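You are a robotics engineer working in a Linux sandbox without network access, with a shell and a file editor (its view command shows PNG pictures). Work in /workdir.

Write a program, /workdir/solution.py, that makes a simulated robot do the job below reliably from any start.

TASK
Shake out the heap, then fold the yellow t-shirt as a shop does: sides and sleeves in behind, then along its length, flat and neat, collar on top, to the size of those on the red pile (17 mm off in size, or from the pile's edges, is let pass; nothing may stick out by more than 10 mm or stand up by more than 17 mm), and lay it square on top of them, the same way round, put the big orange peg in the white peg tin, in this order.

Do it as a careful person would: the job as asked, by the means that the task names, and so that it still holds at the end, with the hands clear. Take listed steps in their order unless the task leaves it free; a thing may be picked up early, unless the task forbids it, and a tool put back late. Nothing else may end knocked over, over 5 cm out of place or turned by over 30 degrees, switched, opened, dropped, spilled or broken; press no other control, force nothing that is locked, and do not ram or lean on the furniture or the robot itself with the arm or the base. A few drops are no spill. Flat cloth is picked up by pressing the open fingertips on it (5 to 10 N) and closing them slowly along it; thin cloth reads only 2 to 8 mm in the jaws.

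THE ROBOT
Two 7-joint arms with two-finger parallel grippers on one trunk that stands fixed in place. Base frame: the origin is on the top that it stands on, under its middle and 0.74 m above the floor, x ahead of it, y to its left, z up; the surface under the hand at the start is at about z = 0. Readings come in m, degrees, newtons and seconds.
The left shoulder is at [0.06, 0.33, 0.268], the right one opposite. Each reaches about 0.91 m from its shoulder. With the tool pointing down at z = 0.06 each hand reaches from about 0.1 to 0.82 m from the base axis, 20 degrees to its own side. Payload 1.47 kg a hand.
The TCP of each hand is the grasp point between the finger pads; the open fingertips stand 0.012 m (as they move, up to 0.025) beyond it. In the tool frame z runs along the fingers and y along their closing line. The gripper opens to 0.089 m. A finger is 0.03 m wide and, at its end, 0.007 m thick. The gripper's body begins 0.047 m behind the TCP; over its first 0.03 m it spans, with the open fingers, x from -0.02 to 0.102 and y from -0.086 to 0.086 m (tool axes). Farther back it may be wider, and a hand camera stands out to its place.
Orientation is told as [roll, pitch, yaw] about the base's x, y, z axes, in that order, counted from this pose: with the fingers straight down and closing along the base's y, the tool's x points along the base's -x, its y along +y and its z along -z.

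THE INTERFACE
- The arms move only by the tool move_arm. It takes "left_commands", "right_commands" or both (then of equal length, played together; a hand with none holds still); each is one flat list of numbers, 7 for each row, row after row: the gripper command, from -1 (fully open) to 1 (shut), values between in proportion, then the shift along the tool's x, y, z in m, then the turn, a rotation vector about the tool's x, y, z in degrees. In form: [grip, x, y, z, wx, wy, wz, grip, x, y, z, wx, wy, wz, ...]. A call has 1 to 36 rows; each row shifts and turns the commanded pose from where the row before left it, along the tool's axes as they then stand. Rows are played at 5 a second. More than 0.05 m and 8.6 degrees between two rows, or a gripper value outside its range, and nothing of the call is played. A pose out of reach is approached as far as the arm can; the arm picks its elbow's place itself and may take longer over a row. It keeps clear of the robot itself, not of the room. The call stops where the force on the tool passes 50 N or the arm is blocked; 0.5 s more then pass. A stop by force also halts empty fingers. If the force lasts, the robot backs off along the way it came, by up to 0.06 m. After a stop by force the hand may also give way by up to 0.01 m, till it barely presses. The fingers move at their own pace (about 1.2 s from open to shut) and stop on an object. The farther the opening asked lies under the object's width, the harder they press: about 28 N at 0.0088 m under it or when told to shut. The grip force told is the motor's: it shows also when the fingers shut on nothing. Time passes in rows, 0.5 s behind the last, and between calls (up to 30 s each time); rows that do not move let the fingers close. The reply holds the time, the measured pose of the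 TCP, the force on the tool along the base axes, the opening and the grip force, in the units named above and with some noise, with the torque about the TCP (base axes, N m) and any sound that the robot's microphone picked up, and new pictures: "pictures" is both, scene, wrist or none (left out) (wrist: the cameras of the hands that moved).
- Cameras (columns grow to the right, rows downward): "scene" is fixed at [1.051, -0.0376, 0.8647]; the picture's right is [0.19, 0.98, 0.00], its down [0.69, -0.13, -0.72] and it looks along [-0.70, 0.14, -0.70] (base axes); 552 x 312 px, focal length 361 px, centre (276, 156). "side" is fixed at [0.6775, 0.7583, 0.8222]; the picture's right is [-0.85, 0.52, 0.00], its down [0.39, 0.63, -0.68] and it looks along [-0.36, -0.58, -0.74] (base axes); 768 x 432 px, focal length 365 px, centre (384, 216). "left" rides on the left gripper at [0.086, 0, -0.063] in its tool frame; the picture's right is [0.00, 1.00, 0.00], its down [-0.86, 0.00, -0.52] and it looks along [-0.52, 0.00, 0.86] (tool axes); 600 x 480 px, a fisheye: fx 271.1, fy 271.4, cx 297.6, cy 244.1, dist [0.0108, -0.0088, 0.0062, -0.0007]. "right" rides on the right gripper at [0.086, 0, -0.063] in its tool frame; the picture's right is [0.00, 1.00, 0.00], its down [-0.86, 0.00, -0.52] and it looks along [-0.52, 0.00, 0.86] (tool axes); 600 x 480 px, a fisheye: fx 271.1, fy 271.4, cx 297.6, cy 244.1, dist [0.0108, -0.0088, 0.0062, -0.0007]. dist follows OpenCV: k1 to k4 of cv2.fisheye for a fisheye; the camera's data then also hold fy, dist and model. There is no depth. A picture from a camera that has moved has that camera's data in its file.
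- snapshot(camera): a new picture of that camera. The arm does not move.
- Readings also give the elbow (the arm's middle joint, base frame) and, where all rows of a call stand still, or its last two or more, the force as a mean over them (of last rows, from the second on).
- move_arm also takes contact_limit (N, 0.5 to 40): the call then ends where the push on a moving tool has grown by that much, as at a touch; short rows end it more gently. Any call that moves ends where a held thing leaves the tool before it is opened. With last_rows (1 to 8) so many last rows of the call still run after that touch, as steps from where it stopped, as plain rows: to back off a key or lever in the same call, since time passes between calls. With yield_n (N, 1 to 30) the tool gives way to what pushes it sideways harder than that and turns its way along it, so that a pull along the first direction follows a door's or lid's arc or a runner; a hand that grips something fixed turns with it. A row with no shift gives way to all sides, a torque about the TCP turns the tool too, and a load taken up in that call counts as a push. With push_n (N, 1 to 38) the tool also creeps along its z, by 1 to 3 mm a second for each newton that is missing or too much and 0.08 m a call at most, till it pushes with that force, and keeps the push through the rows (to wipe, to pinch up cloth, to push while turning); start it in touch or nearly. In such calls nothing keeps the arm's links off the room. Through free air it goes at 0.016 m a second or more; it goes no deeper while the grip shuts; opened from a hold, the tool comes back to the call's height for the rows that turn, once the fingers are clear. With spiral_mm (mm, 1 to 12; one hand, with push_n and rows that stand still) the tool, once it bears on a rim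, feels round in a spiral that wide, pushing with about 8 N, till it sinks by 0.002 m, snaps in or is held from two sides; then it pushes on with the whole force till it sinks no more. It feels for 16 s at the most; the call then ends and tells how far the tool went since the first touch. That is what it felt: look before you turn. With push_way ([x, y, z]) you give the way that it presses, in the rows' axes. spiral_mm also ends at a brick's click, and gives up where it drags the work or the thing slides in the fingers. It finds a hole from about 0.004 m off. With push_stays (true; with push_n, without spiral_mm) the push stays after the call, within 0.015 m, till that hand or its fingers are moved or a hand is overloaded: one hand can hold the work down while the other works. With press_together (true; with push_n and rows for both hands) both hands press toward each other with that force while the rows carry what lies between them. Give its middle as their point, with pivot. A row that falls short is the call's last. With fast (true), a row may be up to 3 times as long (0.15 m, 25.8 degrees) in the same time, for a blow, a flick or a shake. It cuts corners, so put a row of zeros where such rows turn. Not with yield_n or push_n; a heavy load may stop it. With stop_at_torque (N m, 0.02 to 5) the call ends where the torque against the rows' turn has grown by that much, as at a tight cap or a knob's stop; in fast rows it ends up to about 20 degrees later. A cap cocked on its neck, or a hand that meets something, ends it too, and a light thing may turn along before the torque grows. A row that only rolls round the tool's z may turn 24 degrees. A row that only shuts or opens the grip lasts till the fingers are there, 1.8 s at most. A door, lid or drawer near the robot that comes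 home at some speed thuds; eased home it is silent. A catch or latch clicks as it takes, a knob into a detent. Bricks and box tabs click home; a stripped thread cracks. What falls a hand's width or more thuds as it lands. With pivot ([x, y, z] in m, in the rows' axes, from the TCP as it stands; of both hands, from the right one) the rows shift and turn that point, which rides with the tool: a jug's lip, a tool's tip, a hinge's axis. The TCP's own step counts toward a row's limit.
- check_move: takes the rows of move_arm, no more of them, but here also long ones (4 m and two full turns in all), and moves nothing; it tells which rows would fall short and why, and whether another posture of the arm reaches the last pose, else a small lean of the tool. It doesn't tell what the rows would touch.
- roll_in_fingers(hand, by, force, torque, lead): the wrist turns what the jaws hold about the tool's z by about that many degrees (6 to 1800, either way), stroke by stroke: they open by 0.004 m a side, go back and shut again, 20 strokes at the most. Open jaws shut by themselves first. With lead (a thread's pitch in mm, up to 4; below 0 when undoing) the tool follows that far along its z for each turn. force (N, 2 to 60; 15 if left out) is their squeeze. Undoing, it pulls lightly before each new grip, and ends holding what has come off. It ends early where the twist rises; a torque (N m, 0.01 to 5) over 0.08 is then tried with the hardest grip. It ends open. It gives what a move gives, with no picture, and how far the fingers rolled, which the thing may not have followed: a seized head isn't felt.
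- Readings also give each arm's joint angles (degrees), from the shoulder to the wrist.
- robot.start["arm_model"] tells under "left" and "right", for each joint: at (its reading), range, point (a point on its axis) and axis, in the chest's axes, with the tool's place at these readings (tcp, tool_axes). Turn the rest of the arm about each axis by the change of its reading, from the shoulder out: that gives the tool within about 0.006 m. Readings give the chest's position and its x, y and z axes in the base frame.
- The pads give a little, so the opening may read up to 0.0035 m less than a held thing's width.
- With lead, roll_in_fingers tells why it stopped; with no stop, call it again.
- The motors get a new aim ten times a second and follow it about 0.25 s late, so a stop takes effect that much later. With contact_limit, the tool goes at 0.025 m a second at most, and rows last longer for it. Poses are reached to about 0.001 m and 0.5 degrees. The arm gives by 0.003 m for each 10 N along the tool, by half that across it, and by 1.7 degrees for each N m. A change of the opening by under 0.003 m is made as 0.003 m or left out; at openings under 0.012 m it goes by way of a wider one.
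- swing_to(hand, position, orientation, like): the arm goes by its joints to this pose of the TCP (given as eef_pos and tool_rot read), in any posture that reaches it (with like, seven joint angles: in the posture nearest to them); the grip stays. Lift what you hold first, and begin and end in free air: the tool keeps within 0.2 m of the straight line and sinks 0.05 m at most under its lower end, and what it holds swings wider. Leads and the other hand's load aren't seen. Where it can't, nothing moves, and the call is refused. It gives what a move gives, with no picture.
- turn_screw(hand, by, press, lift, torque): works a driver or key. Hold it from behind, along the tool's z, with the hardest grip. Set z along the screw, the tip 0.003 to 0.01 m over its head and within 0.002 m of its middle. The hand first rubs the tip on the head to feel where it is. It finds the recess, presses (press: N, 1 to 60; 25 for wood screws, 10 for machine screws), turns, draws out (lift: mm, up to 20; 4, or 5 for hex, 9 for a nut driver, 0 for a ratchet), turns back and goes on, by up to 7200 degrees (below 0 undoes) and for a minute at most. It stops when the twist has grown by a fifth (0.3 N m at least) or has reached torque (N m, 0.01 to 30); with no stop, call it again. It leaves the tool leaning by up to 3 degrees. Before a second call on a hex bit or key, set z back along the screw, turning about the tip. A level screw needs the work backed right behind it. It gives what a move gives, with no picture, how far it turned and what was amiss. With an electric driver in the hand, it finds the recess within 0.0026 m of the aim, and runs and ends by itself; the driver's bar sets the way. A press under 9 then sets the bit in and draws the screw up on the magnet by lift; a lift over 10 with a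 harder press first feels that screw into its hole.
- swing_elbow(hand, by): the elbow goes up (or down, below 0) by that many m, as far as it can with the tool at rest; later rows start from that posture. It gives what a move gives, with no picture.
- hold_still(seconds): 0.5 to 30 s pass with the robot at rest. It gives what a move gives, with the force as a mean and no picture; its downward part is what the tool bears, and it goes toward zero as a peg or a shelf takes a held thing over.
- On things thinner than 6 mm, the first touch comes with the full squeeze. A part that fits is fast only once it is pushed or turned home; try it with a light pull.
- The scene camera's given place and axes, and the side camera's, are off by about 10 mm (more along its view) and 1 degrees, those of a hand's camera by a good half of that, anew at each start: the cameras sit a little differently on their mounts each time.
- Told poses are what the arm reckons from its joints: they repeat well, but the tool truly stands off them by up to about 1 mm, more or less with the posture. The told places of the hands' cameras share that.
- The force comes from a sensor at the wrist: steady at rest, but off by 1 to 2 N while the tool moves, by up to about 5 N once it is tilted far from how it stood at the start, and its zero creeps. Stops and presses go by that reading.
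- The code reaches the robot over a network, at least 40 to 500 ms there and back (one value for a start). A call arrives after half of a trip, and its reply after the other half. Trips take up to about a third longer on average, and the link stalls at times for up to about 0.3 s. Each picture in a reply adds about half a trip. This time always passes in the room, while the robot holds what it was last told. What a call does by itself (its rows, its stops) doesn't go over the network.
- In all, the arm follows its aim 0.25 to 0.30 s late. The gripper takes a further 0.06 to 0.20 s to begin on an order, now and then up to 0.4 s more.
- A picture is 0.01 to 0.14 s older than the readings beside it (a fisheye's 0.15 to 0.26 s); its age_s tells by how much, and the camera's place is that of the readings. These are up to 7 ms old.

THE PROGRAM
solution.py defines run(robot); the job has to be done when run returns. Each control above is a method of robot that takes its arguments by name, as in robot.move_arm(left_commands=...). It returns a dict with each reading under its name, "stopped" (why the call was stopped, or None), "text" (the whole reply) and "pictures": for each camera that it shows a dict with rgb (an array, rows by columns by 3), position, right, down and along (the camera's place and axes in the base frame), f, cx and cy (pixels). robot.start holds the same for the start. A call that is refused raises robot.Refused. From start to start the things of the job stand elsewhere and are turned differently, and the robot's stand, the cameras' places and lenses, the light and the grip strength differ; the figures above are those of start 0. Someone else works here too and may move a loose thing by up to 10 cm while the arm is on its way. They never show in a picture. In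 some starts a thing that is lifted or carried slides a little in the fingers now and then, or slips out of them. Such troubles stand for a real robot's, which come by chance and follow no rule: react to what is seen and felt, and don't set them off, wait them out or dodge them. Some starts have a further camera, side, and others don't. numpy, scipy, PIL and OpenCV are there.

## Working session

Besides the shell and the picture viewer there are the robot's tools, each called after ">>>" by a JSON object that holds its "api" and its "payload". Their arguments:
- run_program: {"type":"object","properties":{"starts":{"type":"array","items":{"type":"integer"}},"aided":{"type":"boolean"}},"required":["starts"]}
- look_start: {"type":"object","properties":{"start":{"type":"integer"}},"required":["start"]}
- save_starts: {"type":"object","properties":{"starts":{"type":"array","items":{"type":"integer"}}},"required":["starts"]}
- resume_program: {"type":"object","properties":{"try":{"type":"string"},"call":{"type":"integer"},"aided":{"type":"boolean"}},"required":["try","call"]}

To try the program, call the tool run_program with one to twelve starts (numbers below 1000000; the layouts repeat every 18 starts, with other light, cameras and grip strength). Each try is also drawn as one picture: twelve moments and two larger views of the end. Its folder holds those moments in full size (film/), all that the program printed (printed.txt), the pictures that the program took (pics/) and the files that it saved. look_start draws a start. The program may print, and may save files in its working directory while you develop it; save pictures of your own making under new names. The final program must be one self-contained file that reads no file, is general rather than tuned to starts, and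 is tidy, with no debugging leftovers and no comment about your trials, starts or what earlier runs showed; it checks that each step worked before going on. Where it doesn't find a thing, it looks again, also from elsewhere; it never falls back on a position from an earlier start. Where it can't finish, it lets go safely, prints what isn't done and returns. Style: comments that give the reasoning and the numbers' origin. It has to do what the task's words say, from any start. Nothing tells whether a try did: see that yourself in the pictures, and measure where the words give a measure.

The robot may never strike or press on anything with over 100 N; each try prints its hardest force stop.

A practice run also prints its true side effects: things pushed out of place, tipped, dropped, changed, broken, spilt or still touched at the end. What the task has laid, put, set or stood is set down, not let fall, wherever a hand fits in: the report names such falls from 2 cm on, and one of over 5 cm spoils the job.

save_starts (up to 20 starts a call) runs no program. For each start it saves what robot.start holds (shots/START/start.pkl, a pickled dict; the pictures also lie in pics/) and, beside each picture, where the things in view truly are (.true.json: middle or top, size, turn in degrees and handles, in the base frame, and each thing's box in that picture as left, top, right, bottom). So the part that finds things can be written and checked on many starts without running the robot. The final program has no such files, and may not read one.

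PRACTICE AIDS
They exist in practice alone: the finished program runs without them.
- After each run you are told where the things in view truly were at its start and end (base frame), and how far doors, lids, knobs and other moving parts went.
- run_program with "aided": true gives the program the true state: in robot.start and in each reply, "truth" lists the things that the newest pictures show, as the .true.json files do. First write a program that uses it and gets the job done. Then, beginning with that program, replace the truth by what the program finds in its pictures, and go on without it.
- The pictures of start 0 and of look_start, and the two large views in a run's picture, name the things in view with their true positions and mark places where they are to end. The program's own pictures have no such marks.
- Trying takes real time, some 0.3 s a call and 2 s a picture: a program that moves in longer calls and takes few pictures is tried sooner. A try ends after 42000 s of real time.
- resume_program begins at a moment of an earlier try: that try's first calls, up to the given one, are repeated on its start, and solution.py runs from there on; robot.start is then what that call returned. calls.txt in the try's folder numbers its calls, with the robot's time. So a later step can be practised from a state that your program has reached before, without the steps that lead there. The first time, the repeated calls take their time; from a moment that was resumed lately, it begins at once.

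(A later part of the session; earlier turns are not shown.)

```bash
cd /workdir; cat src/p2_vision.py
```

```text
# ---------------------------------------------------------------------------------------------------------
# Seeing. Pictures are redrawn as maps of a level plane. What lies at that height is at the same place in all
# of them and what stands above it is not, so the part that all maps agree on is a thing's outline there.
# ---------------------------------------------------------------------------------------------------------

CAMERA_AT = np.array([0.086, 0.0, -0.063])  # the hand camera's place and axes in the tool frame
CAMERA_AXES = np.array([[0, 1, 0], [-0.856, 0, -0.517], [-0.517, 0, 0.856]]).T


class Grid:
    """A map of the table around a centre, with +x up and +y to the left."""

    def __init__(self, centre, half, cell):
        self.cell, self.corner = cell, np.asarray(centre[:2], float) + half
        self.shape = tuple(int(2 * h / cell) for h in np.broadcast_to(half, 2))

    def points(self, z):
        rows, columns = np.indices(self.shape, dtype=np.float32)
        x, y = self.corner[0] - self.cell * rows, self.corner[1] - self.cell * columns
        return np.stack([x, y, 0 * x + z], axis=-1).astype(np.float32)

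    def places(self, pixels):
        return flat(self.corner - self.cell * np.asarray(pixels, float)[..., ::-1])

    def pixels(self, places):
        return ((self.corner - places[..., :2]) / self.cell)[..., ::-1]


class View:
    """A hand camera's picture, with its errors taken out.

    They are seven numbers: the shift and the turn by which the camera sits off its told place, and its red cast.
    """

    def __init__(self, picture, opening, errors):
        self.picture, self.opening = picture, opening
        told = np.array([picture["right"], picture["down"], picture["along"]], float).T
        self.at = np.array(picture["position"], float) + told @ errors[:3]
        self.axes = told @ Rotation.from_rotvec(errors[3:6]).as_matrix()
        # Clipped highlights have lost their colour, so the balance fades out toward white.
        self.rgb = np.dstack([np.interp(level, [0, 190, 255], [0, 190 * np.exp(errors[6] * share), 255])
                              for level, share in zip(cv2.split(picture["rgb"]), (-0.5, 0, 0.5))]).astype(np.uint8)
        # Usable is the lens's circle above the gripper's body, less the two fingers and their links.
        self.clear = np.zeros(picture["rgb"].shape[:2], np.uint8)
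        cv2.circle(self.clear, (int(picture["cx"]), int(picture["cy"])), 285, 1, -1)
        self.clear[405:] = 0
        end = TIP + 0.006 - tip_rise(opening)
        finger = ((-0.008, end), (0.014, end), (-0.008, -0.035), (0.04, -0.035), (0.06, -0.06))
        for side in SIDES:
            box = np.array([(x, side * (opening / 2 + y), z) for x in (-0.022, 0.022) for y, z in finger])
            shape = self.lens((box - CAMERA_AT) @ CAMERA_AXES).astype(np.int32)
            cv2.fillConvexPoly(self.clear, cv2.convexHull(shape), 0)

    def lens(self, rays):
        """OpenCV's fisheye model; rays more than 80 degrees off the axis go outside the picture."""
        picture, k = self.picture, self.picture["dist"]
        radius = np.hypot(rays[..., 0], rays[..., 1]) + 1e-9
        angle = np.arctan2(radius, rays[..., 2])
        bent = angle * np.polyval([k[3], k[2], k[1], k[0], 1], angle ** 2)
        scale = np.where(angle < 1.4, bent, 10) / radius
        return np.stack([picture["cx"] + picture["f"] * rays[..., 0] * scale,
                         picture["cy"] + picture["fy"] * rays[..., 1] * scale], axis=-1).astype(np.float32)

    def pixels(self, places):
        return self.lens((places - self.at.astype(np.float32)) @ self.axes.astype(np.float32))

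    def onto(self, grid, z):
        """The map of the plane at height z, and where it is seen no flatter than about 25 degrees."""
        places = grid.points(z)
        pixels = self.pixels(places)
        seen = cv2.remap(self.clear, pixels, None, cv2.INTER_NEAREST) > 0
        seen &= np.linalg.norm(places - self.at.astype(np.float32), axis=-1) < 2.3 * (self.at[2] - z)
        return cv2.remap(self.rgb, pixels, None, cv2.INTER_LINEAR), seen


def hsv(rgb):
    """Hue in degrees, saturation and value from 0 to 1, after the picture's grain is smoothed away."""
    return cv2.split(cv2.cvtColor(cv2.GaussianBlur(rgb, (0, 0), 0.7).astype(np.float32) / 255, cv2.COLOR_RGB2HSV))


# The hues' limits lie between neighbours: pile 0 to 11, peg 12 to 30, shirt 37 to 49, table 87 to 159.
def yellow(hue, saturation, value):
    """Sunlight bleaches the shirt and clips its red. Glare on the planks is paler and greener; their shade, olive."""
    least = np.interp(value, [0.45, 0.8, 1.0], [0.45, 0.17, 0.12]) + np.interp(hue, [48, 64], [0, 0.07])
    return (hue > 33) & (hue < np.where(value > 0.95, 64, 56)) & (value > 0.18) & (saturation > least)


def green(hue, saturation, _):
    return (hue > 70) & (hue < 170) & (saturation > 0.04)


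def red(hue, saturation, value):
    return ((hue < 15) | (hue > 335)) & (saturation > 0.3) & (value > 0.18)


def orange(hue, saturation, value):
    return (hue > 8) & (hue < 33) & (saturation > np.interp(value, [0.7, 0.95], [0.38, 0.22])) & (value > 0.18)


def inside_of_tin(hue, saturation, _):
    """White, grey in its own shade, and brown to orange once the peg is in it."""
    return (saturation < 0.12) | ((saturation < 0.33) & (hue < 80)) | (hue < 36)


def neither_shirt_nor_table(hue, saturation, value):
    return ((hue < 28) | (hue > 172)) & (saturation > 0.4) & (value > 0.18)


def morph(mask, operation, radius):
    kernel = cv2.getStructuringElement(cv2.MORPH_ELLIPSE, (2 * radius + 1, 2 * radius + 1))
    return cv2.morphologyEx(mask.astype(np.uint8), operation, kernel) > 0


def smooth(image, seen, sigma):
    """Blurs the seen part of a map without drawing in the rest."""
    weight = seen.astype(np.float32)
    return cv2.GaussianBlur(image * weight, (0, 0), sigma) / (cv2.GaussianBlur(weight, (0, 0), sigma) + 1e-6)


def agreement(views, grid, z, colour):
    """For each cell, the share of the views that show it in this colour, among those that see it."""
    votes, voters = np.zeros(grid.shape), np.zeros(grid.shape)
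    for view in views:
        rgb, seen = view.onto(grid, z)
        votes += colour(*hsv(rgb)) & seen
        voters += seen
    return votes / np.maximum(voters, 1)


def colour_cast(views, grid):
    """How much redder than blue a camera shows the planks, which in white light have as much of each."""
    colours = np.concatenate([rgb[seen] for rgb, seen in (view.onto(grid, 0.0) for view in views)])
    colours = colours[(colours.min(axis=1) > 20) & (colours.argmax(axis=1) > 0)]
    # The planks' own glare and shade make up a part of what they show, so only 0.8 of it is blamed on the camera.
    return np.clip(0.8 * (np.median(np.log(colours[:, 0] / colours[:, 2])) + 0.03), -0.5, 0.5)


def grain_map(view, grid, blur, stride):
    """Where a view shows the planks, their grain, its slope, and how it drifts as the camera shifts and turns."""
    rgb, seen = view.onto(grid, 0.0)
    seen &= morph(morph(green(*hsv(rgb)), cv2.MORPH_CLOSE, 3), cv2.MORPH_ERODE, 3)
    grain = np.log(rgb[..., 1].astype(np.float32) + 12)
    grain = smooth(grain, seen, blur) - smooth(grain, seen, 2.5 * blur)
    grain /= np.sqrt(smooth(grain ** 2, seen, 5 * blur) + 1e-4)
    slope = -np.dstack(np.gradient(grain)) / grid.cell
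    some = np.s_[::stride, ::stride]
    rays = grid.points(0.0)[some][..., None, :] - view.at
    normals = np.eye(3)[:2] - UP * np.swapaxes(rays[..., :2] / rays[..., 2:], -1, -2)
    drift = np.concatenate([normals @ view.axes, np.cross(rays, normals) @ view.axes], axis=-1)
    return morph(seen, cv2.MORPH_ERODE, int(blur) + 1)[some], grain[some], slope[some], drift


def camera_errors(views, centre):
    """A camera's errors, as View takes them: those at which the table's grain matches in all its views.

    The told place is some 5 mm and 0.5 degrees off, and twice as far along the view, which would cost 10 mm on
    the table. This is a Gauss-Newton fit from coarse to fine, on maps freed of shading, with a weak prior.
    """
    grid = Grid(centre, np.array([0.30, 0.36]), 0.002)
    prior = 10 * np.diag(np.array([0.005, 0.005, 0.012, 0.01, 0.01, 0.01]) ** -2)
    errors = np.r_[np.zeros(6), colour_cast(views, grid)]
    for blur, stride in ((4, 3), (4, 3), (2.5, 2), (2.5, 2), (1.5, 2), (1.5, 2), (1, 2), (1, 1)):
        maps = [grain_map(View(view.picture, view.opening, errors), grid, blur, stride) for view in views]
        effects, misses = [], []
        for (seen, grain, slope, drift), (seen2, grain2, slope2, drift2) in itertools.combinations(maps, 2):
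            both = seen & seen2
            effects.append(np.einsum("ni,nik->nk", (slope + slope2)[both] / 2, (drift - drift2)[both]))
            misses.append((grain - grain2)[both])
        effects, misses = np.concatenate(effects), np.concatenate(misses)
        weighted = effects.T / (1 + (misses / 0.8) ** 2)
        errors[:6] += np.linalg.solve(weighted @ effects + prior, 1.5 * weighted @ misses - prior @ errors[:6])
    return errors


def polyline(corners, spacing):
    """Evenly spaced points along the straight pieces between the corners."""
    corners = np.asarray(corners, float)
    length = np.r_[0, np.cumsum(np.linalg.norm(np.diff(corners, axis=0), axis=1))]
    steps = np.linspace(0, length[-1], max(2, round(length[-1] / spacing) + 1))
    return np.column_stack([np.interp(steps, length, values) for values in corners.T])


class Outline:
    """The edge of a patch on a map, as points 2 mm apart that run anticlockwise."""

    SPACING = 0.002

    def __init__(self, contour, grid):
        points = grid.places(contour[:, 0])
        points = ndimage.gaussian_filter1d(points, 1.5, axis=0, mode="wrap")
        points = polyline(np.vstack([points, points[:1]]), self.SPACING)[:-1]
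        slices = np.cross(points, np.roll(points, -1, axis=0))[:, 2] / 2
        self.centre = slices @ (points + np.roll(points, -1, axis=0)) / 3 / slices.sum()
        self.area = abs(slices.sum())
        self.points = points if slices.sum() > 0 else points[::-1]
        self.normals = unit(np.cross(np.roll(self.points, -3, axis=0) - np.roll(self.points, 3, axis=0), UP))
        self.tree = cKDTree(self.points)

    def distance(self, places):
        return self.tree.query(places)[0]

    def nearest(self, places):
        return self.points[self.tree.query(places)[1]]

    def stretch(self, start, end):
        """The straight line along the points from one index to another, and how far they lie off it on average."""
        points = np.roll(self.points, -start, axis=0)[:(end - start) % len(self.points)]
        line = Frame(points.mean(axis=0), points[len(points) // 2:].mean(axis=0) - points.mean(axis=0))
        return line, np.abs(line.measures(points)[0]).mean()

    def corners(self, leg=0.03):
        """The outward corners as (place, inward direction, turn), judged over legs of this length."""
        k = round(leg / self.SPACING)
        before = unit(self.points - np.roll(self.points, k, axis=0))
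        after = unit(np.roll(self.points, -k, axis=0) - self.points)
        turn = wrap(azimuth(after) - azimuth(before))
        peaks = (turn > 45) & (turn == ndimage.maximum_filter1d(turn, 2 * k + 1, mode="wrap"))
        return [(self.points[i], unit(after[i] - before[i]), turn[i]) for i in np.flatnonzero(peaks)]

    def farthest_corner(self, way):
        """The corner that lies farthest along `way`; a right angle counts for 2 cm more than a blunt one."""
        corners = self.corners() or [(p, unit(self.centre - p), 45) for p in self.points]
        return max(corners, key=lambda corner: corner[0] @ way + 0.02 * min(corner[2], 90) / 45)[:2]

    def box(self):
        """The smallest rectangle round it, as its centre, its long axis, its length and its width."""
        corners = flat(cv2.boxPoints(cv2.minAreaRect(self.points[:, :2].astype(np.float32))))
        short, long = sorted([corners[1] - corners[0], corners[2] - corners[1]], key=np.linalg.norm)
        return corners.mean(axis=0), unit(long), np.linalg.norm(long), np.linalg.norm(short)

    def fit(self, model, frame):
        """Slides a frame till the model's (u, v) points lie on the outline; returns it and their misses."""
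        for _ in range(15):
            places = frame.place(*model.T)
            miss, nearest = self.tree.query(places)
            normals, pivot = self.normals[nearest], places.mean(axis=0)
            effects = np.column_stack([normals[:, :2], np.cross(places - pivot, normals)[:, 2]])
            weighted = effects.T / (1 + (miss / 0.005) ** 2)
            errors = np.sum((self.points[nearest] - places) * normals, axis=1)
            change = np.linalg.solve(weighted @ effects + np.diag([0.1, 0.1, 0.001]), weighted @ errors)
            turn = Rotation.from_rotvec(UP * change[2])
            frame = Frame(pivot + turn.apply(frame.origin - pivot) + flat(change), turn.apply(frame.down))
        return frame, self.distance(frame.place(*model.T))


def outlines(mask, grid, least_area):
    """The patches of a mask, largest first."""
    contours, _ = cv2.findContours(mask.astype(np.uint8), cv2.RETR_EXTERNAL, cv2.CHAIN_APPROX_NONE)
    found = [Outline(c, grid) for c in contours if cv2.contourArea(c) * grid.cell ** 2 > least_area]
    return sorted(found, key=lambda outline: -outline.area)


class Frame:
    """A shirt's own measures: v runs from the collar's points down its length, u across it."""

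    def __init__(self, origin, down):
        self.origin, self.down = flat(origin), unit(flat(down))
        self.across = np.cross(UP, self.down)

    def place(self, u, v):
        return self.origin + np.multiply.outer(u, self.across) + np.multiply.outer(v, self.down)

    def measures(self, places):
        return (places - self.origin) @ self.across, (places - self.origin) @ self.down


class Table:
    """The top's outline: the hull of the green planks, which also spans their sunlit and covered parts."""

    def __init__(self, views):
        grid = Grid([0.4, 0.0], np.array([0.55, 1.1]), 0.004)
        planks = morph(agreement(views, grid, 0.0, green) > 0.6, cv2.MORPH_CLOSE, 3)
        found = outlines(morph(planks, cv2.MORPH_OPEN, 2), grid, 0.2)
        if not found:
            raise Setback("the table is not in sight")
        self.corners = flat(cv2.boxPoints(cv2.minAreaRect(found[0].points[:, :2].astype(np.float32))))
        self.far_edge = np.sort(self.corners[:, 0])[2]

    def patches(self, views, grid, z, colour, least_area, share=0.85, beyond=0.0):
        """The outlines of one colour at height z, leaving out the floor and the wood past the table's edge."""
        top = np.zeros(grid.shape, np.uint8)
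        corners = self.corners + np.sign(self.corners - self.corners.mean(axis=0)) * beyond
        cv2.fillConvexPoly(top, grid.pixels(corners).round().astype(np.int32), 1)
        mask = (agreement(views, grid, z, colour) > share) & (top > 0)
        return outlines(morph(morph(mask, cv2.MORPH_CLOSE, 2), cv2.MORPH_OPEN, 2), grid, least_area)


# The t-shirt as it lies flat: its length, the width of its hem, and its top edge from shoulder to shoulder.
SHIRT_LENGTH, HEM_WIDTH = 0.42, 0.318
SHOULDERS = polyline([(-0.135, 0.047), (-0.051, 0), (-0.028, 0.011), (0, 0.014),
                      (0.028, 0.011), (0.051, 0), (0.135, 0.047)], 0.005)
PILE_RIM = 0.007  # a finger meets the pile this far outside the outline that shows from above
PILE_TOP = 0.042  # two folded shirts of 21 mm
TIN_RADIUS, TIN_HEIGHT = 0.045, 0.06
PEG_LENGTH, PEG_HEIGHT = 0.068, 0.016


def find_hem(outline):
    """The hem's corners, left one first, and the way up the shirt; None if no edge passes for the hem.

    No other edge of the shirt is a third of a metre long with a straight side square to it at both ends. The
    sides are judged over 0.12 m, and the 24 mm next to a corner are left out, as it may be tucked under.
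    """
    corners = [outline.tree.query(corner[0])[1] for corner in outline.corners()]
    skip, side = round(0.024 / outline.SPACING), round(0.12 / outline.SPACING)
    for a, b in itertools.permutations(corners, 2):
        if not 0.75 < (b - a) % len(outline.points) * outline.SPACING / HEM_WIDTH < 1.25:
            continue
        (first, hem, second), misses = zip(*(outline.stretch(*ends) for ends in (
            (a - side, a - skip), (a + skip, b - skip), (b + skip, b + side))))
        inward = unit(second.down - first.down)
        # The shirt is always laid across the lane, so only a hem within 28 degrees of that counts.
        if (max(misses) > 0.006 or angle_between(-first.down, second.down) > 20
                or angle_between(hem.across, inward) > 16 or abs(inward[0]) < 0.88):
            continue
        ends = [line.place(0, -hem.measures(line.origin)[0] / (line.down @ hem.across)) for line in (first, second)]
        if 0.85 < np.linalg.norm(ends[0] - ends[1]) / HEM_WIDTH < 1.12:
            return np.array(sorted(ends, key=lambda end: -end[1])), inward
    return None


def find_flat_shirt(outline, hem):
    """The shirt's frame if it lies flat: collar and shoulders whole, square to the sides and at full length."""
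    corners, inward = hem
    middle = corners.mean(axis=0)
    along = Frame(middle, np.sum(corners - outline.nearest(corners + 0.15 * inward), axis=0))
    u, v = along.measures(outline.points)
    top, miss = outline.fit(SHOULDERS, Frame(along.place(0, v[np.abs(u) < 0.08].min()), along.down))
    shirt = Frame(top.origin, middle - top.origin)
    skew = max(angle_between(way, shirt.down) for way in (top.down, along.down))
    whole = abs(np.linalg.norm(middle - top.origin) / SHIRT_LENGTH - 1) < 0.09
    return shirt if whole and skew < 7 and miss.mean() < 0.005 and miss.max() < 0.02 else None


def shows_front(views, shirt):
    """Whether the front's deep neckline, a thin dark seam 0.12 m wide and 0.07 m deep, is on top.

    The best fitting arc is scored in units of the cloth's own mottle: the front gives about 2, the back 1.
    """
    t = np.linspace(-0.85, 0.85, 60)
    arcs = np.array([shirt.place(shift + 0.06 * t, depth - (depth - 0.012) * np.abs(t) ** power)
                     for shift in np.linspace(-0.008, 0.008, 9) for depth in np.linspace(0.06, 0.078, 13)
                     for power in (1.5, 2, 2.5)]) + UP * 0.004
    across = np.cross(UP, unit(np.gradient(arcs, axis=1)))
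    scores = []
    for view in views:
        light = cv2.GaussianBlur(np.log(view.picture["rgb"].sum(axis=-1, dtype=np.float32) + 30), (0, 0), 0.6)
        left, seam, right = (cv2.remap(light, view.pixels(arcs + step * across), None, cv2.INTER_LINEAR)
                             for step in (-0.003, 0, 0.003))
        dark = (left + right) / 2 - seam
        scores.append(np.clip(dark / (np.median(np.abs(dark)) + 1e-4), -3, 3).mean(axis=1).max())
    return np.mean(scores) > 1.6


class Packet:
    """A folded shirt: its frame with the origin amid the collar end, its size and its middle."""

    def __init__(self, outline, down=None, rim=0.0):
        centre, axis, length, _ = outline.box()
        if down is None:
            collar = SHOULDERS[np.abs(SHOULDERS[:, 0]) < 0.075]
            down = min((axis, -axis), key=lambda way: outline.fit(
                collar, Frame(centre - way * length / 2, way))[1].mean())
        if abs(axis @ down) < 0.7:
            axis = np.cross(axis, UP)
        frame = Frame(centre, axis * np.sign(axis @ down))
        # The two long sides give a finer direction than the box, which any one bump tilts.
        for _ in range(2):
            u, v = frame.measures(outline.points)
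            sides = [(side * u > 0.04) & (np.abs(v - 0.01) < 0.07) for side in SIDES]
            if min(side.sum() for side in sides) < 5:
                raise Setback("what should be a folded shirt has no straight sides")
            slope, middle = np.mean([np.polyfit(v[side], u[side], 1) for side in sides], axis=0)
            frame = Frame(frame.place(middle, 0), frame.down + slope * frame.across)
        u, v = frame.measures(outline.points)
        half, end = np.median(np.abs(u[sides[0] | sides[1]])), np.median(v[(v > 0) & (np.abs(u) < 0.07)])
        self.outline, self.frame = outline, Frame(frame.place(0, v.min() - rim), frame.down)
        self.width, self.length = 2 * (half + rim), end - v.min() + 2 * rim
        self.pose = Frame(self.frame.place(0, self.length / 2), frame.down)
        self.sticks_out = max(np.abs(u).max() - half, v.max() - end)
        # The outline shows about 2 mm more than the cloth's extremes, which are thin.
        self.extent = np.array([np.ptp(u), np.ptp(v)]) - 0.002

    def size_miss(self, other):
        return np.abs(np.array([(self.width, self.length), self.extent]) - (other.width, other.length)).max()

    def beyond(self, places):
        """How far these places lie outside its rectangle."""
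        u, v = self.pose.measures(places)
        return np.maximum(np.abs(u) - self.width / 2, np.abs(v) - self.length / 2)

    def edge_miss(self, other):
        """How far at worst its edges lie from the other's: at one of its four corners, or anywhere outward."""
        across, along = np.array([-0.5, 0.5, -0.5, 0.5]), np.array([0, 0, 1, 1])
        u, v = other.frame.measures(self.frame.place(across * self.width, along * self.length))
        return max(np.abs([u - across * other.width, v - along * other.length]).max(),
                   other.beyond(self.outline.points).max())


def find_tin(views, grid, table):
    """The tin's middle, where a pale disc ends in a bright rim at the tin's height; None if there is none."""
    reach = int((TIN_RADIUS + 0.012) / grid.cell)
    radius = np.hypot(*np.mgrid[-reach:reach + 1, -reach:reach + 1]) * grid.cell - TIN_RADIUS

    def mean_over(image, low, high):
        ring = ((radius > low) & (radius <= high)).astype(np.float32)
        return cv2.filter2D(image.astype(np.float32), -1, ring / ring.sum())

    rim, voters = np.zeros(grid.shape), np.zeros(grid.shape)
    for view in views:
        rgb, seen = view.onto(grid, TIN_HEIGHT)
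        # White differs most from the green planks in red.
        brightness = np.log(rgb[..., 0] + 20.0)
        whole = mean_over(seen, -1, 0.006) > 0.97
        rim += whole * (mean_over(brightness, -0.004, 0) - mean_over(brightness, 0.001, 0.006))
        voters += whole
    disc = mean_over(agreement(views, grid, TIN_HEIGHT, inside_of_tin), -1, -0.002)
    # The arms' own feet, which are white and round too, stand behind x = 0.15.
    points = grid.points(0.0)
    on_table = ((points[..., :2] > table.corners.min(axis=0)[:2] + 0.03)
                & (points[..., :2] < table.corners.max(axis=0)[:2] - 0.03)).all(axis=-1) & (points[..., 0] > 0.17)
    score = rim / np.maximum(voters, 1) * (disc > 0.6) * on_table
    best = np.unravel_index(score.argmax(), grid.shape)
    return grid.places(best[::-1]) if score[best] > 0.15 else None


def find_peg(views, grid, table):
    """The peg's middle and long axis; None if nothing orange has its size. The floor behind the robot is orange too."""
    for outline in table.patches(views, grid, PEG_HEIGHT * 0.75, orange, 0.0003, share=0.6, beyond=-0.008):
        centre, axis, length, width = outline.box()
        if abs(length - PEG_LENGTH) < 0.02 and 0.009 < width < 0.034 and centre[0] > 0.03:
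            return centre, axis
    return None


def holds_peg(views, tin):
    """Whether the tin's floor shows the peg's strong orange; empty, it is no more than a dull brown."""
    grid = Grid(tin, 0.034, 0.001)
    share = agreement(views, grid, PEG_HEIGHT, lambda hue, saturation, _: (hue < 36) & (saturation > 0.6))
    return share[np.linalg.norm(grid.points(0.0) - tin, axis=-1) < 0.034].mean() > 0.1
```

```bash
cd /workdir; sed -n 1,330p src/p3_job.py
```

```text
# ---------------------------------------------------------------------------------------------------------
# The job.
# ---------------------------------------------------------------------------------------------------------

LEFTWARD = np.array([0.0, 1.0, 0.0])
PAIR = column(SIDES) * LEFTWARD  # from a point midway between the hands to the left one and to the right one
SLEEVE_DRAG = 0.10
SLEEVE_ENDS = (0.012, 0.02)
COLLAR_PINCH = (0.075, 0.033)
END_LEAN = 15
CARRY_PINCH = (0.064, 0.028)
CARRY_LEAN = 15
CARRY_HEIGHTS = (0.0005, 0.008)
NARROWER = 0.016
TAPER = 0.015
ROUNDS = 16
SQUARE_GAP = 0.035
FOLDING_TRIES = 4
LATE = 1500
SIDE_HEIGHTS = (-0.001, 0.0015)
COLLAR_HEIGHTS = (0.0005, 0.003)
# The task's tolerances, less 2 mm for what the cameras may be off.
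SIZE_LEEWAY, STICKING_LEEWAY = 0.015, 0.010


class Job:
    def __init__(self, robot):
        self.arms = Arms(robot)
        self.errors = {hand: np.zeros(7) for hand in BOTH}  # of the cameras
        self.table = None
        self.lane = 0.0  # the y of the free strip of table on which the shirt is worked
        self.roomy_side = 1
        self.last_seen = {}
        self.views = []  # the newest pair of views
        self.touched = self.fetched = self.stacked = False
        self.pile = None  # as last measured
        self.pile_home = None  # where it belongs
        self.last_try = False
        self.flaws = []

    def attempt(self, step, tries):
        """Runs a step till it comes off; returns whether it did."""
        for left in reversed(range(tries)):
            try:
                step()
                return True
            except Setback as setback:
                print(f"{'Trying again' if left else 'Giving up'}, since {setback}.")
                self.let_go()
        return False

    # ----- looking -----

    def look(self, move):
        """Plays a move and takes a picture with each of its hands; two still rows let the pictures catch up."""
        pictures = move.wait(2).play(pictures="wrist", rows_a_call=30)["pictures"]
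        return [View(pictures.get(hand) or self.arms.call("snapshot", camera=hand)["pictures"][hand],
                     self.arms.opening(hand), self.errors[hand]) for hand in move.hands]

    def survey(self):
        """Turns both cameras round above the table, to calibrate them and to see where things are."""
        # Yaw, lean toward the camera's side, and place of the left hand; the right one mirrors it.
        tour = ((140, 10, (0.36, 0.28, 0.275)), (90, 20, (0.36, 0.29, 0.275)), (0, 20, (0.33, 0.28, 0.275)),
                (-80, 10, (0.36, 0.28, 0.215)), (45, 15, (0.41, 0.20, 0.18)))
        views = []
        for yaw, lean, place in tour:
            places, yaws = np.array(place) * [[1, 1, 1], [1, -1, 1]], SIDES * yaw
            if not views:
                for k in (1, 0):
                    self.arms.swing(BOTH[k], places[k], yaws[k], lean * heading(yaws[k]))
            views.append(self.look(self.arms.move(*BOTH).to(places, yaws, lean * heading(yaws), OPEN)))
        self.take_stock(views)

    def take_stock(self, pairs):
        views = []
        for hand, own in zip(BOTH, zip(*pairs)):
            self.errors[hand] = camera_errors(own, [0.38, 0.22 * SIDE[hand]])
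            views += [View(view.picture, view.opening, self.errors[hand]) for view in own]
        self.table = Table(views)
        grid = Grid([0.4, 0.0], np.array([0.4, 0.9]), 0.002)
        for name, colour, z in (("shirt", yellow, 0.02), ("pile", red, PILE_TOP)):
            for outline in self.table.patches(views, grid, z, colour, 0.008, share=0.6)[:1]:
                self.last_seen[name] = outline.centre
        peg, tin = find_peg(views, grid, self.table), find_tin(views, grid, self.table)
        others = [o.points for o in self.table.patches(views, grid, 0.02, neither_shirt_nor_table, 0.002, 0.7, -0.01)]
        if peg is not None:
            self.last_seen["peg"] = peg[0]
            others.append(peg[0] + 0.02 * PAIR)
        if tin is not None:
            self.last_seen["tin"] = tin
            others.append(tin + TIN_RADIUS * PAIR)
        # The shirt and a finger beside its sleeve need 0.26 m to either side. Both hands reach best in the
        # middle, so the lane keeps near it.
        taken = np.concatenate(others + [self.table.corners])
        taken = taken[(taken[:, 0] > 0.1)][:, 1]
        lanes = np.linspace(-0.165, 0.165, 67)
        room = np.abs(taken - lanes[:, None]).min(axis=1)
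        self.lane = lanes[np.argmax(np.minimum(room, 0.26) - 0.1 * np.abs(lanes))]
        self.roomy_side = -1 if min(taken - self.lane, key=abs) > 0 else 1

    def part(self):
        """Takes hands that are close together, or crossed, straight back toward their own sides."""
        move = self.arms.move(*BOTH)
        apart = move.tip[0, 1] - move.tip[1, 1]
        if apart < 0.15:
            move.by((0.2 - apart) / 2 * PAIR + UP * 0.03, lean=0 * UP).play()

    def alone(self, hand, room=0.33):
        """A move for one hand, after the other has gone out of the way."""
        self.part()
        other = BOTH[hand == "left"]
        side = SIDE[other]
        aside = np.array([0.36, side * max(side * self.lane + room, 0.3), 0.26])
        move = self.arms.move(other)
        if np.linalg.norm(move.tip - aside) > 0.03:
            move.to(aside, 90 * side, 0 * UP, OPEN).play()
        return self.arms.move(hand)

    def views_of(self, spot):
        """Two views from above a spot: by both hands over the lane, else one after the other by the nearer hand."""
        spot = np.array([np.clip(spot[0], 0.24, self.table.far_edge - 0.17), spot[1], 0.26])
        if abs(spot[1] - self.lane) < 0.13 and not self.holding():
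            self.part()
            self.views = self.look(self.arms.move(*BOTH).to(spot + 0.11 * PAIR, 90 * SIDES, 0 * UP, OPEN))
        else:
            hand = (self.holding() or [BOTH[int(spot[1] < self.lane)]])[0]
            gap = None if self.holding() else OPEN
            outward = SIDE[hand] * LEFTWARD
            move = self.alone(hand)
            # The camera looks 31 degrees inward from the fingers, so this lean has it look nearly straight down.
            self.views = (self.look(move.to(spot - 0.02 * outward, 90 * SIDE[hand], 22 * outward, gap))
                          + self.look(move.to(spot - 0.09 * outward + [0.03, 0, -0.04], lean=30 * outward)))
        for hand in BOTH:
            self.arms.raise_elbow(hand)
        return self.views

    def search(self, name, find):
        """Finds a thing where it was last seen, or else anywhere on the table, and measures it from right above.

        `find` takes the views and a map round their spot, and gives the thing's place and its measures, or None.
        """
        sweep = [np.array([x, self.lane + y, 0.0]) for y in (0.0, -0.25, -0.45, 0.25, 0.45) for x in (0.3, 0.5)]
        for spot in [self.last_seen.get(name, sweep[0])] + sweep:
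            for _ in range(3):
                found = find(self.views_of(spot), Grid(spot, np.array([0.36, 0.42]), 0.0015))
                if found is None:
                    break
                self.last_seen[name] = found[0]
                if np.linalg.norm(flat(found[0] - spot)) < 0.13:
                    return found[1]
                spot = found[0]
        raise Setback(f"the {name} is not in sight")

    def find_patch(self, name, colour, z):
        def find(views, grid):
            found = self.table.patches(views, grid, z, colour, 0.008, beyond=-0.004 if name == "shirt" else 0.01)
            return (found[0].centre, found[0]) if found else None
        return self.search(name, find)

    def find_shirt(self, z=0.004):
        return self.find_patch("shirt", yellow, z)

    # ----- handling -----

    def yaw_for(self, hand, place, closing, liked):
        """A yaw at which the fingers close about along `closing`, with the camera short of the table's far edge."""
        exact = wrap(azimuth(closing) + 90, 180) + np.array([-180, 0, 180])
        yaws = within_turn(hand, place, exact)
        too_far = (place[0] + 0.12 * heading(yaws)[:, 0] > self.table.far_edge) & (abs(place[1] - self.lane) > 0.24)
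        return yaws[np.argmin(np.abs(yaws - exact) + 0.1 * np.abs(yaws - liked) + 100 * too_far)]

    def take(self, move, edges, inward, liked, rows_a_call=ROWS_A_CALL, **options):
        """Pinches the edges and lifts them a little; a hand that comes up empty tries once more, farther in."""
        edges, inward = np.broadcast_arrays(np.atleast_2d(edges), inward)
        inward, leans = map(np.array, zip(*map(stance, move.hands, edges, inward)))
        if np.linalg.norm(edges[0] - edges[-1]) < 0.2:
            # Side by side the hands have to lean alike, or their wrists would meet.
            most = np.linalg.norm(leans, axis=1).argmax()
            inward[:], leans[:] = inward[most], leans[most]
        yaws = [self.yaw_for(*one) for one in zip(move.hands, edges, inward, np.resize(liked, len(edges)))]
        move.pinch(edges, inward, yaws, leans, **options).by(UP * 0.006).play(rows_a_call=rows_a_call)
        for k, hand in enumerate(move.hands):
            if hand not in self.holding():
                again = self.arms.move(hand).pinch(edges[k] + 0.008 * inward[k], inward[k], yaws[k], leans[k], **options)
                again.by(UP * 0.006).play(rows_a_call=rows_a_call)
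        move.restart()
        return move.check_hold()

    def holding(self):
        gap = self.arms.gap
        return [hand for hand in BOTH if gap[hand] < 0.02 and self.arms.opening(hand) > 1.3 * gap[hand] + 0.001]

    def let_go(self):
        """Sets down what is held, opens and lifts the hands; whatever part of that fails, the rest is still done."""
        with contextlib.suppress(Setback):
            if self.holding():
                move = self.arms.move(*self.holding())
                if move.tip[:, 2].max() > 0.03:
                    move.to(np.maximum(move.tip, [-1, -1, 0.09]))
                    move.by(flat(np.array([0.42, self.lane, 0]) - move.tip.mean(axis=0)))
                    move.to(flat(move.tip) + UP * 0.07, lean=0 * UP).play(rows_a_call=5)
                    move.to(flat(move.tip) + UP * 0.003).play(rows_a_call=1, contact_limit=4)
        with contextlib.suppress(Setback):
            move = self.arms.move(*BOTH)
            move.by(UP * 0.006, gap=[max(self.arms.gap[hand], 0.035) for hand in BOTH]).wait(2).play()
        for hands in (BOTH, BOTH[:1], BOTH[1:]):
            with contextlib.suppress(Setback):
                move = self.arms.move(*hands)
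                if move.tip[:, 2].min() < 0.14:
                    move.to(np.maximum(move.tip, [-1, -1, 0.15])).play()

    def insist(self, good, flaw):
        """A flaw in the work has it begun anew; on the last try the work goes on, and the flaw is told at the end."""
        if not good and not self.last_try:
            raise Setback(flaw)
        if not good:
            self.flaws.append(flaw)

    # ----- shaking out -----

    def pull_taut(self, move, x, z, most):
        """Lifts what both hands hold and parts them till it pulls; returns half of the span that just holds it."""
        half = np.linalg.norm(move.tip[0] - move.tip[1]) / 2
        middle = np.array([x, self.lane, z])
        if half < most - 0.012:
            move.to(middle + (half - 0.003) * PAIR).play()
            move.to(middle + most * PAIR, step=0.005).play(contact_limit=2)
            # The stop comes a quarter of a second late, which is 6 mm for each hand.
            half = np.linalg.norm(move.check_hold().tip[0] - move.tip[1]) / 2 - 0.006
        move.to(middle + half * PAIR)
        return half

    def shake(self, outline, way):
        """Lifts the shirt by one corner, shakes it, and lays it across the lane with its lowest part at the left."""
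        corner, inward = outline.farthest_corner(heading(way))
        move = self.take(self.alone("left", room=0.52), corner, inward, 0, rows_a_call=7, inside=0.035, above=0.15)
        self.touched = True
        start = self.lane + 0.2
        move.by([-0.03, 0, 0.24]).to([0.42, self.lane + 0.08, 0.53], 0, 0 * UP).play(rows_a_call=5)
        for _ in range(2):
            move.by([0, -0.04, -0.07], step=0.09).wait().by([0, 0.04, 0.07], step=0.09).wait().play(fast=True)
        move.check_hold().to([0.41, start, 0.52]).wait(2).to([0.41, start - 0.03, 0.42])
        move.to([0.40, start - 0.25, 0.195]).to([0.39, start - 0.41, 0.012])
        self.last_seen["shirt"] = np.array([0.4, self.lane, 0])
        move.release(-LEFTWARD).play(rows_a_call=8)

    def lay_by_ends(self, outline, left, right):
        """Stretches the shirt between two corners and drags it onto the table, so the rest trails behind them."""
        ends = [outline.farthest_corner(heading(angle)) for angle in (left, right)]
        if ends[0][0][1] - ends[1][0][1] < 0.2:
            raise Setback("the shirt's ends lie too close together")
        move = self.take(self.arms.move(*BOTH), *map(np.array, zip(*ends)), 0, inside=0.03)
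        self.last_seen["shirt"] = np.array([0.4, self.lane, 0])
        move.by(UP * 0.03).to(flat(move.tip) + UP * 0.15, 0, 0 * UP)
        half = self.pull_taut(move, 0.48, 0.34, 0.23)
        far = min(0.64, self.table.far_edge + 0.01)
        # The lowest edge hangs 0.31 m down. It has to land while it travels, or it rolls under.
        for x, z in ((far, 0.335), (far - 0.07, 0.28), (0.33, 0.07), (0.27, 0.025)):
            move.to(np.array([x, self.lane, z]) + half * PAIR)
        move.wait().release(PAIR).play()

    def lay_by_hem(self, outline, corners, inward):
        """Hangs the shirt by its hem, so that the collar falls open, and lays it down with the collar nearest."""
        edges = outline.nearest(corners - 0.021 * column(SIDES) * unit(corners[0] - corners[1]))
        move = self.take(self.arms.move(*BOTH), edges, inward, 90 * SIDES, inside=0.026)
        hang = SHIRT_LENGTH - 0.02
        collar = min(0.625, self.table.far_edge - 0.012) - SHIRT_LENGTH
        self.last_seen["shirt"] = np.array([collar + 0.2, self.lane, 0])
        half = np.linalg.norm(edges[0] - edges[1]) / 2
        move.to(np.array([0.40, self.lane, 0.19]) + half * PAIR, 90 * SIDES, 0 * UP)
        half = self.pull_taut(move, 0.28, hang + 0.04, HEM_WIDTH / 2 - 0.005)
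        # Touching down 3 cm too near has the whole shirt dragged by that much, which draws it smooth.
        move.to(np.array([collar - 0.035, self.lane, hang + 0.04]) + half * PAIR).wait(2)
        for x, z in ((collar - 0.025, hang), (collar + hang - 0.075, 0.04)):
            move.to(np.array([x, self.lane, z]) + half * PAIR)
        move.to(np.array([collar + hang, self.lane, 0.006]) + half * PAIR, step=0.03)
        move.wait().release(heading(0)).play()

    def spread(self):
        """Shakes the shirt out till it lies flat on its front, collar nearest; returns its frame and outline.

        Hung by any corner, its lowest point is a sleeve's tip or a corner of the hem. Two such points are
        stretched out, which brings the other sleeve to light; laid by both sleeves it shows its hem.
        """
        # The heap is taken from its far right, where the post behind it is out of the way.
        way, lays, by_hem = -110 if self.touched else -72, None, 0
        for _ in range(ROUNDS):
            try:
                outline = self.find_shirt()
                hem = lays and find_hem(outline)
                shirt = hem and find_flat_shirt(outline, hem)
                depth, breadth = np.ptp(outline.points[:, :2], axis=0)
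                if shirt and by_hem and abs(azimuth(shirt.down)) < 20:
                    if not shows_front(self.views, shirt):
                        return shirt, outline
                    # Taken by the left sleeve and laid toward the right, it comes to lie on its other face.
                    way, lays = 110, None
                if lays is not None and hem and by_hem < 3:
                    by_hem += 1
                    self.lay_by_hem(outline, *hem)
                elif lays == 0 and breadth > 0.38:
                    lays = 1
                    self.lay_by_ends(outline, 75, -90)
                elif lays in (1, 2) and depth > 0.17:
                    # It lies spread between a sleeve and the hem; the other sleeve is the far corner at the left.
                    lays += 1
                    self.lay_by_ends(outline, 40, -110)
                else:
                    # Short as it is after a shake, it was still held in folds; its lowest part is a better hold.
                    self.shake(outline, 90 if lays == 0 else way)
                    way, lays, by_hem = -110, 0, 0
            except Setback as setback:
                print(f"Shaking again, since {setback}.")
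                self.let_go()
                way, lays = way - 25, None
        raise Setback("the shirt would not lie flat")

    def find_flat(self):
        outline = self.find_shirt()
        hem = find_hem(outline)
        shirt = hem and find_flat_shirt(outline, hem)
        if not shirt:
            raise Setback("the shirt no longer lies flat")
        return shirt, outline

    def sleeve(self, shirt, outline, side):
        u, v = shirt.measures(outline.points)
        return outline.points[np.argmax(np.where((v > 0.09) & (v < 0.17), side * u - 0.2 * v, -1))]
```

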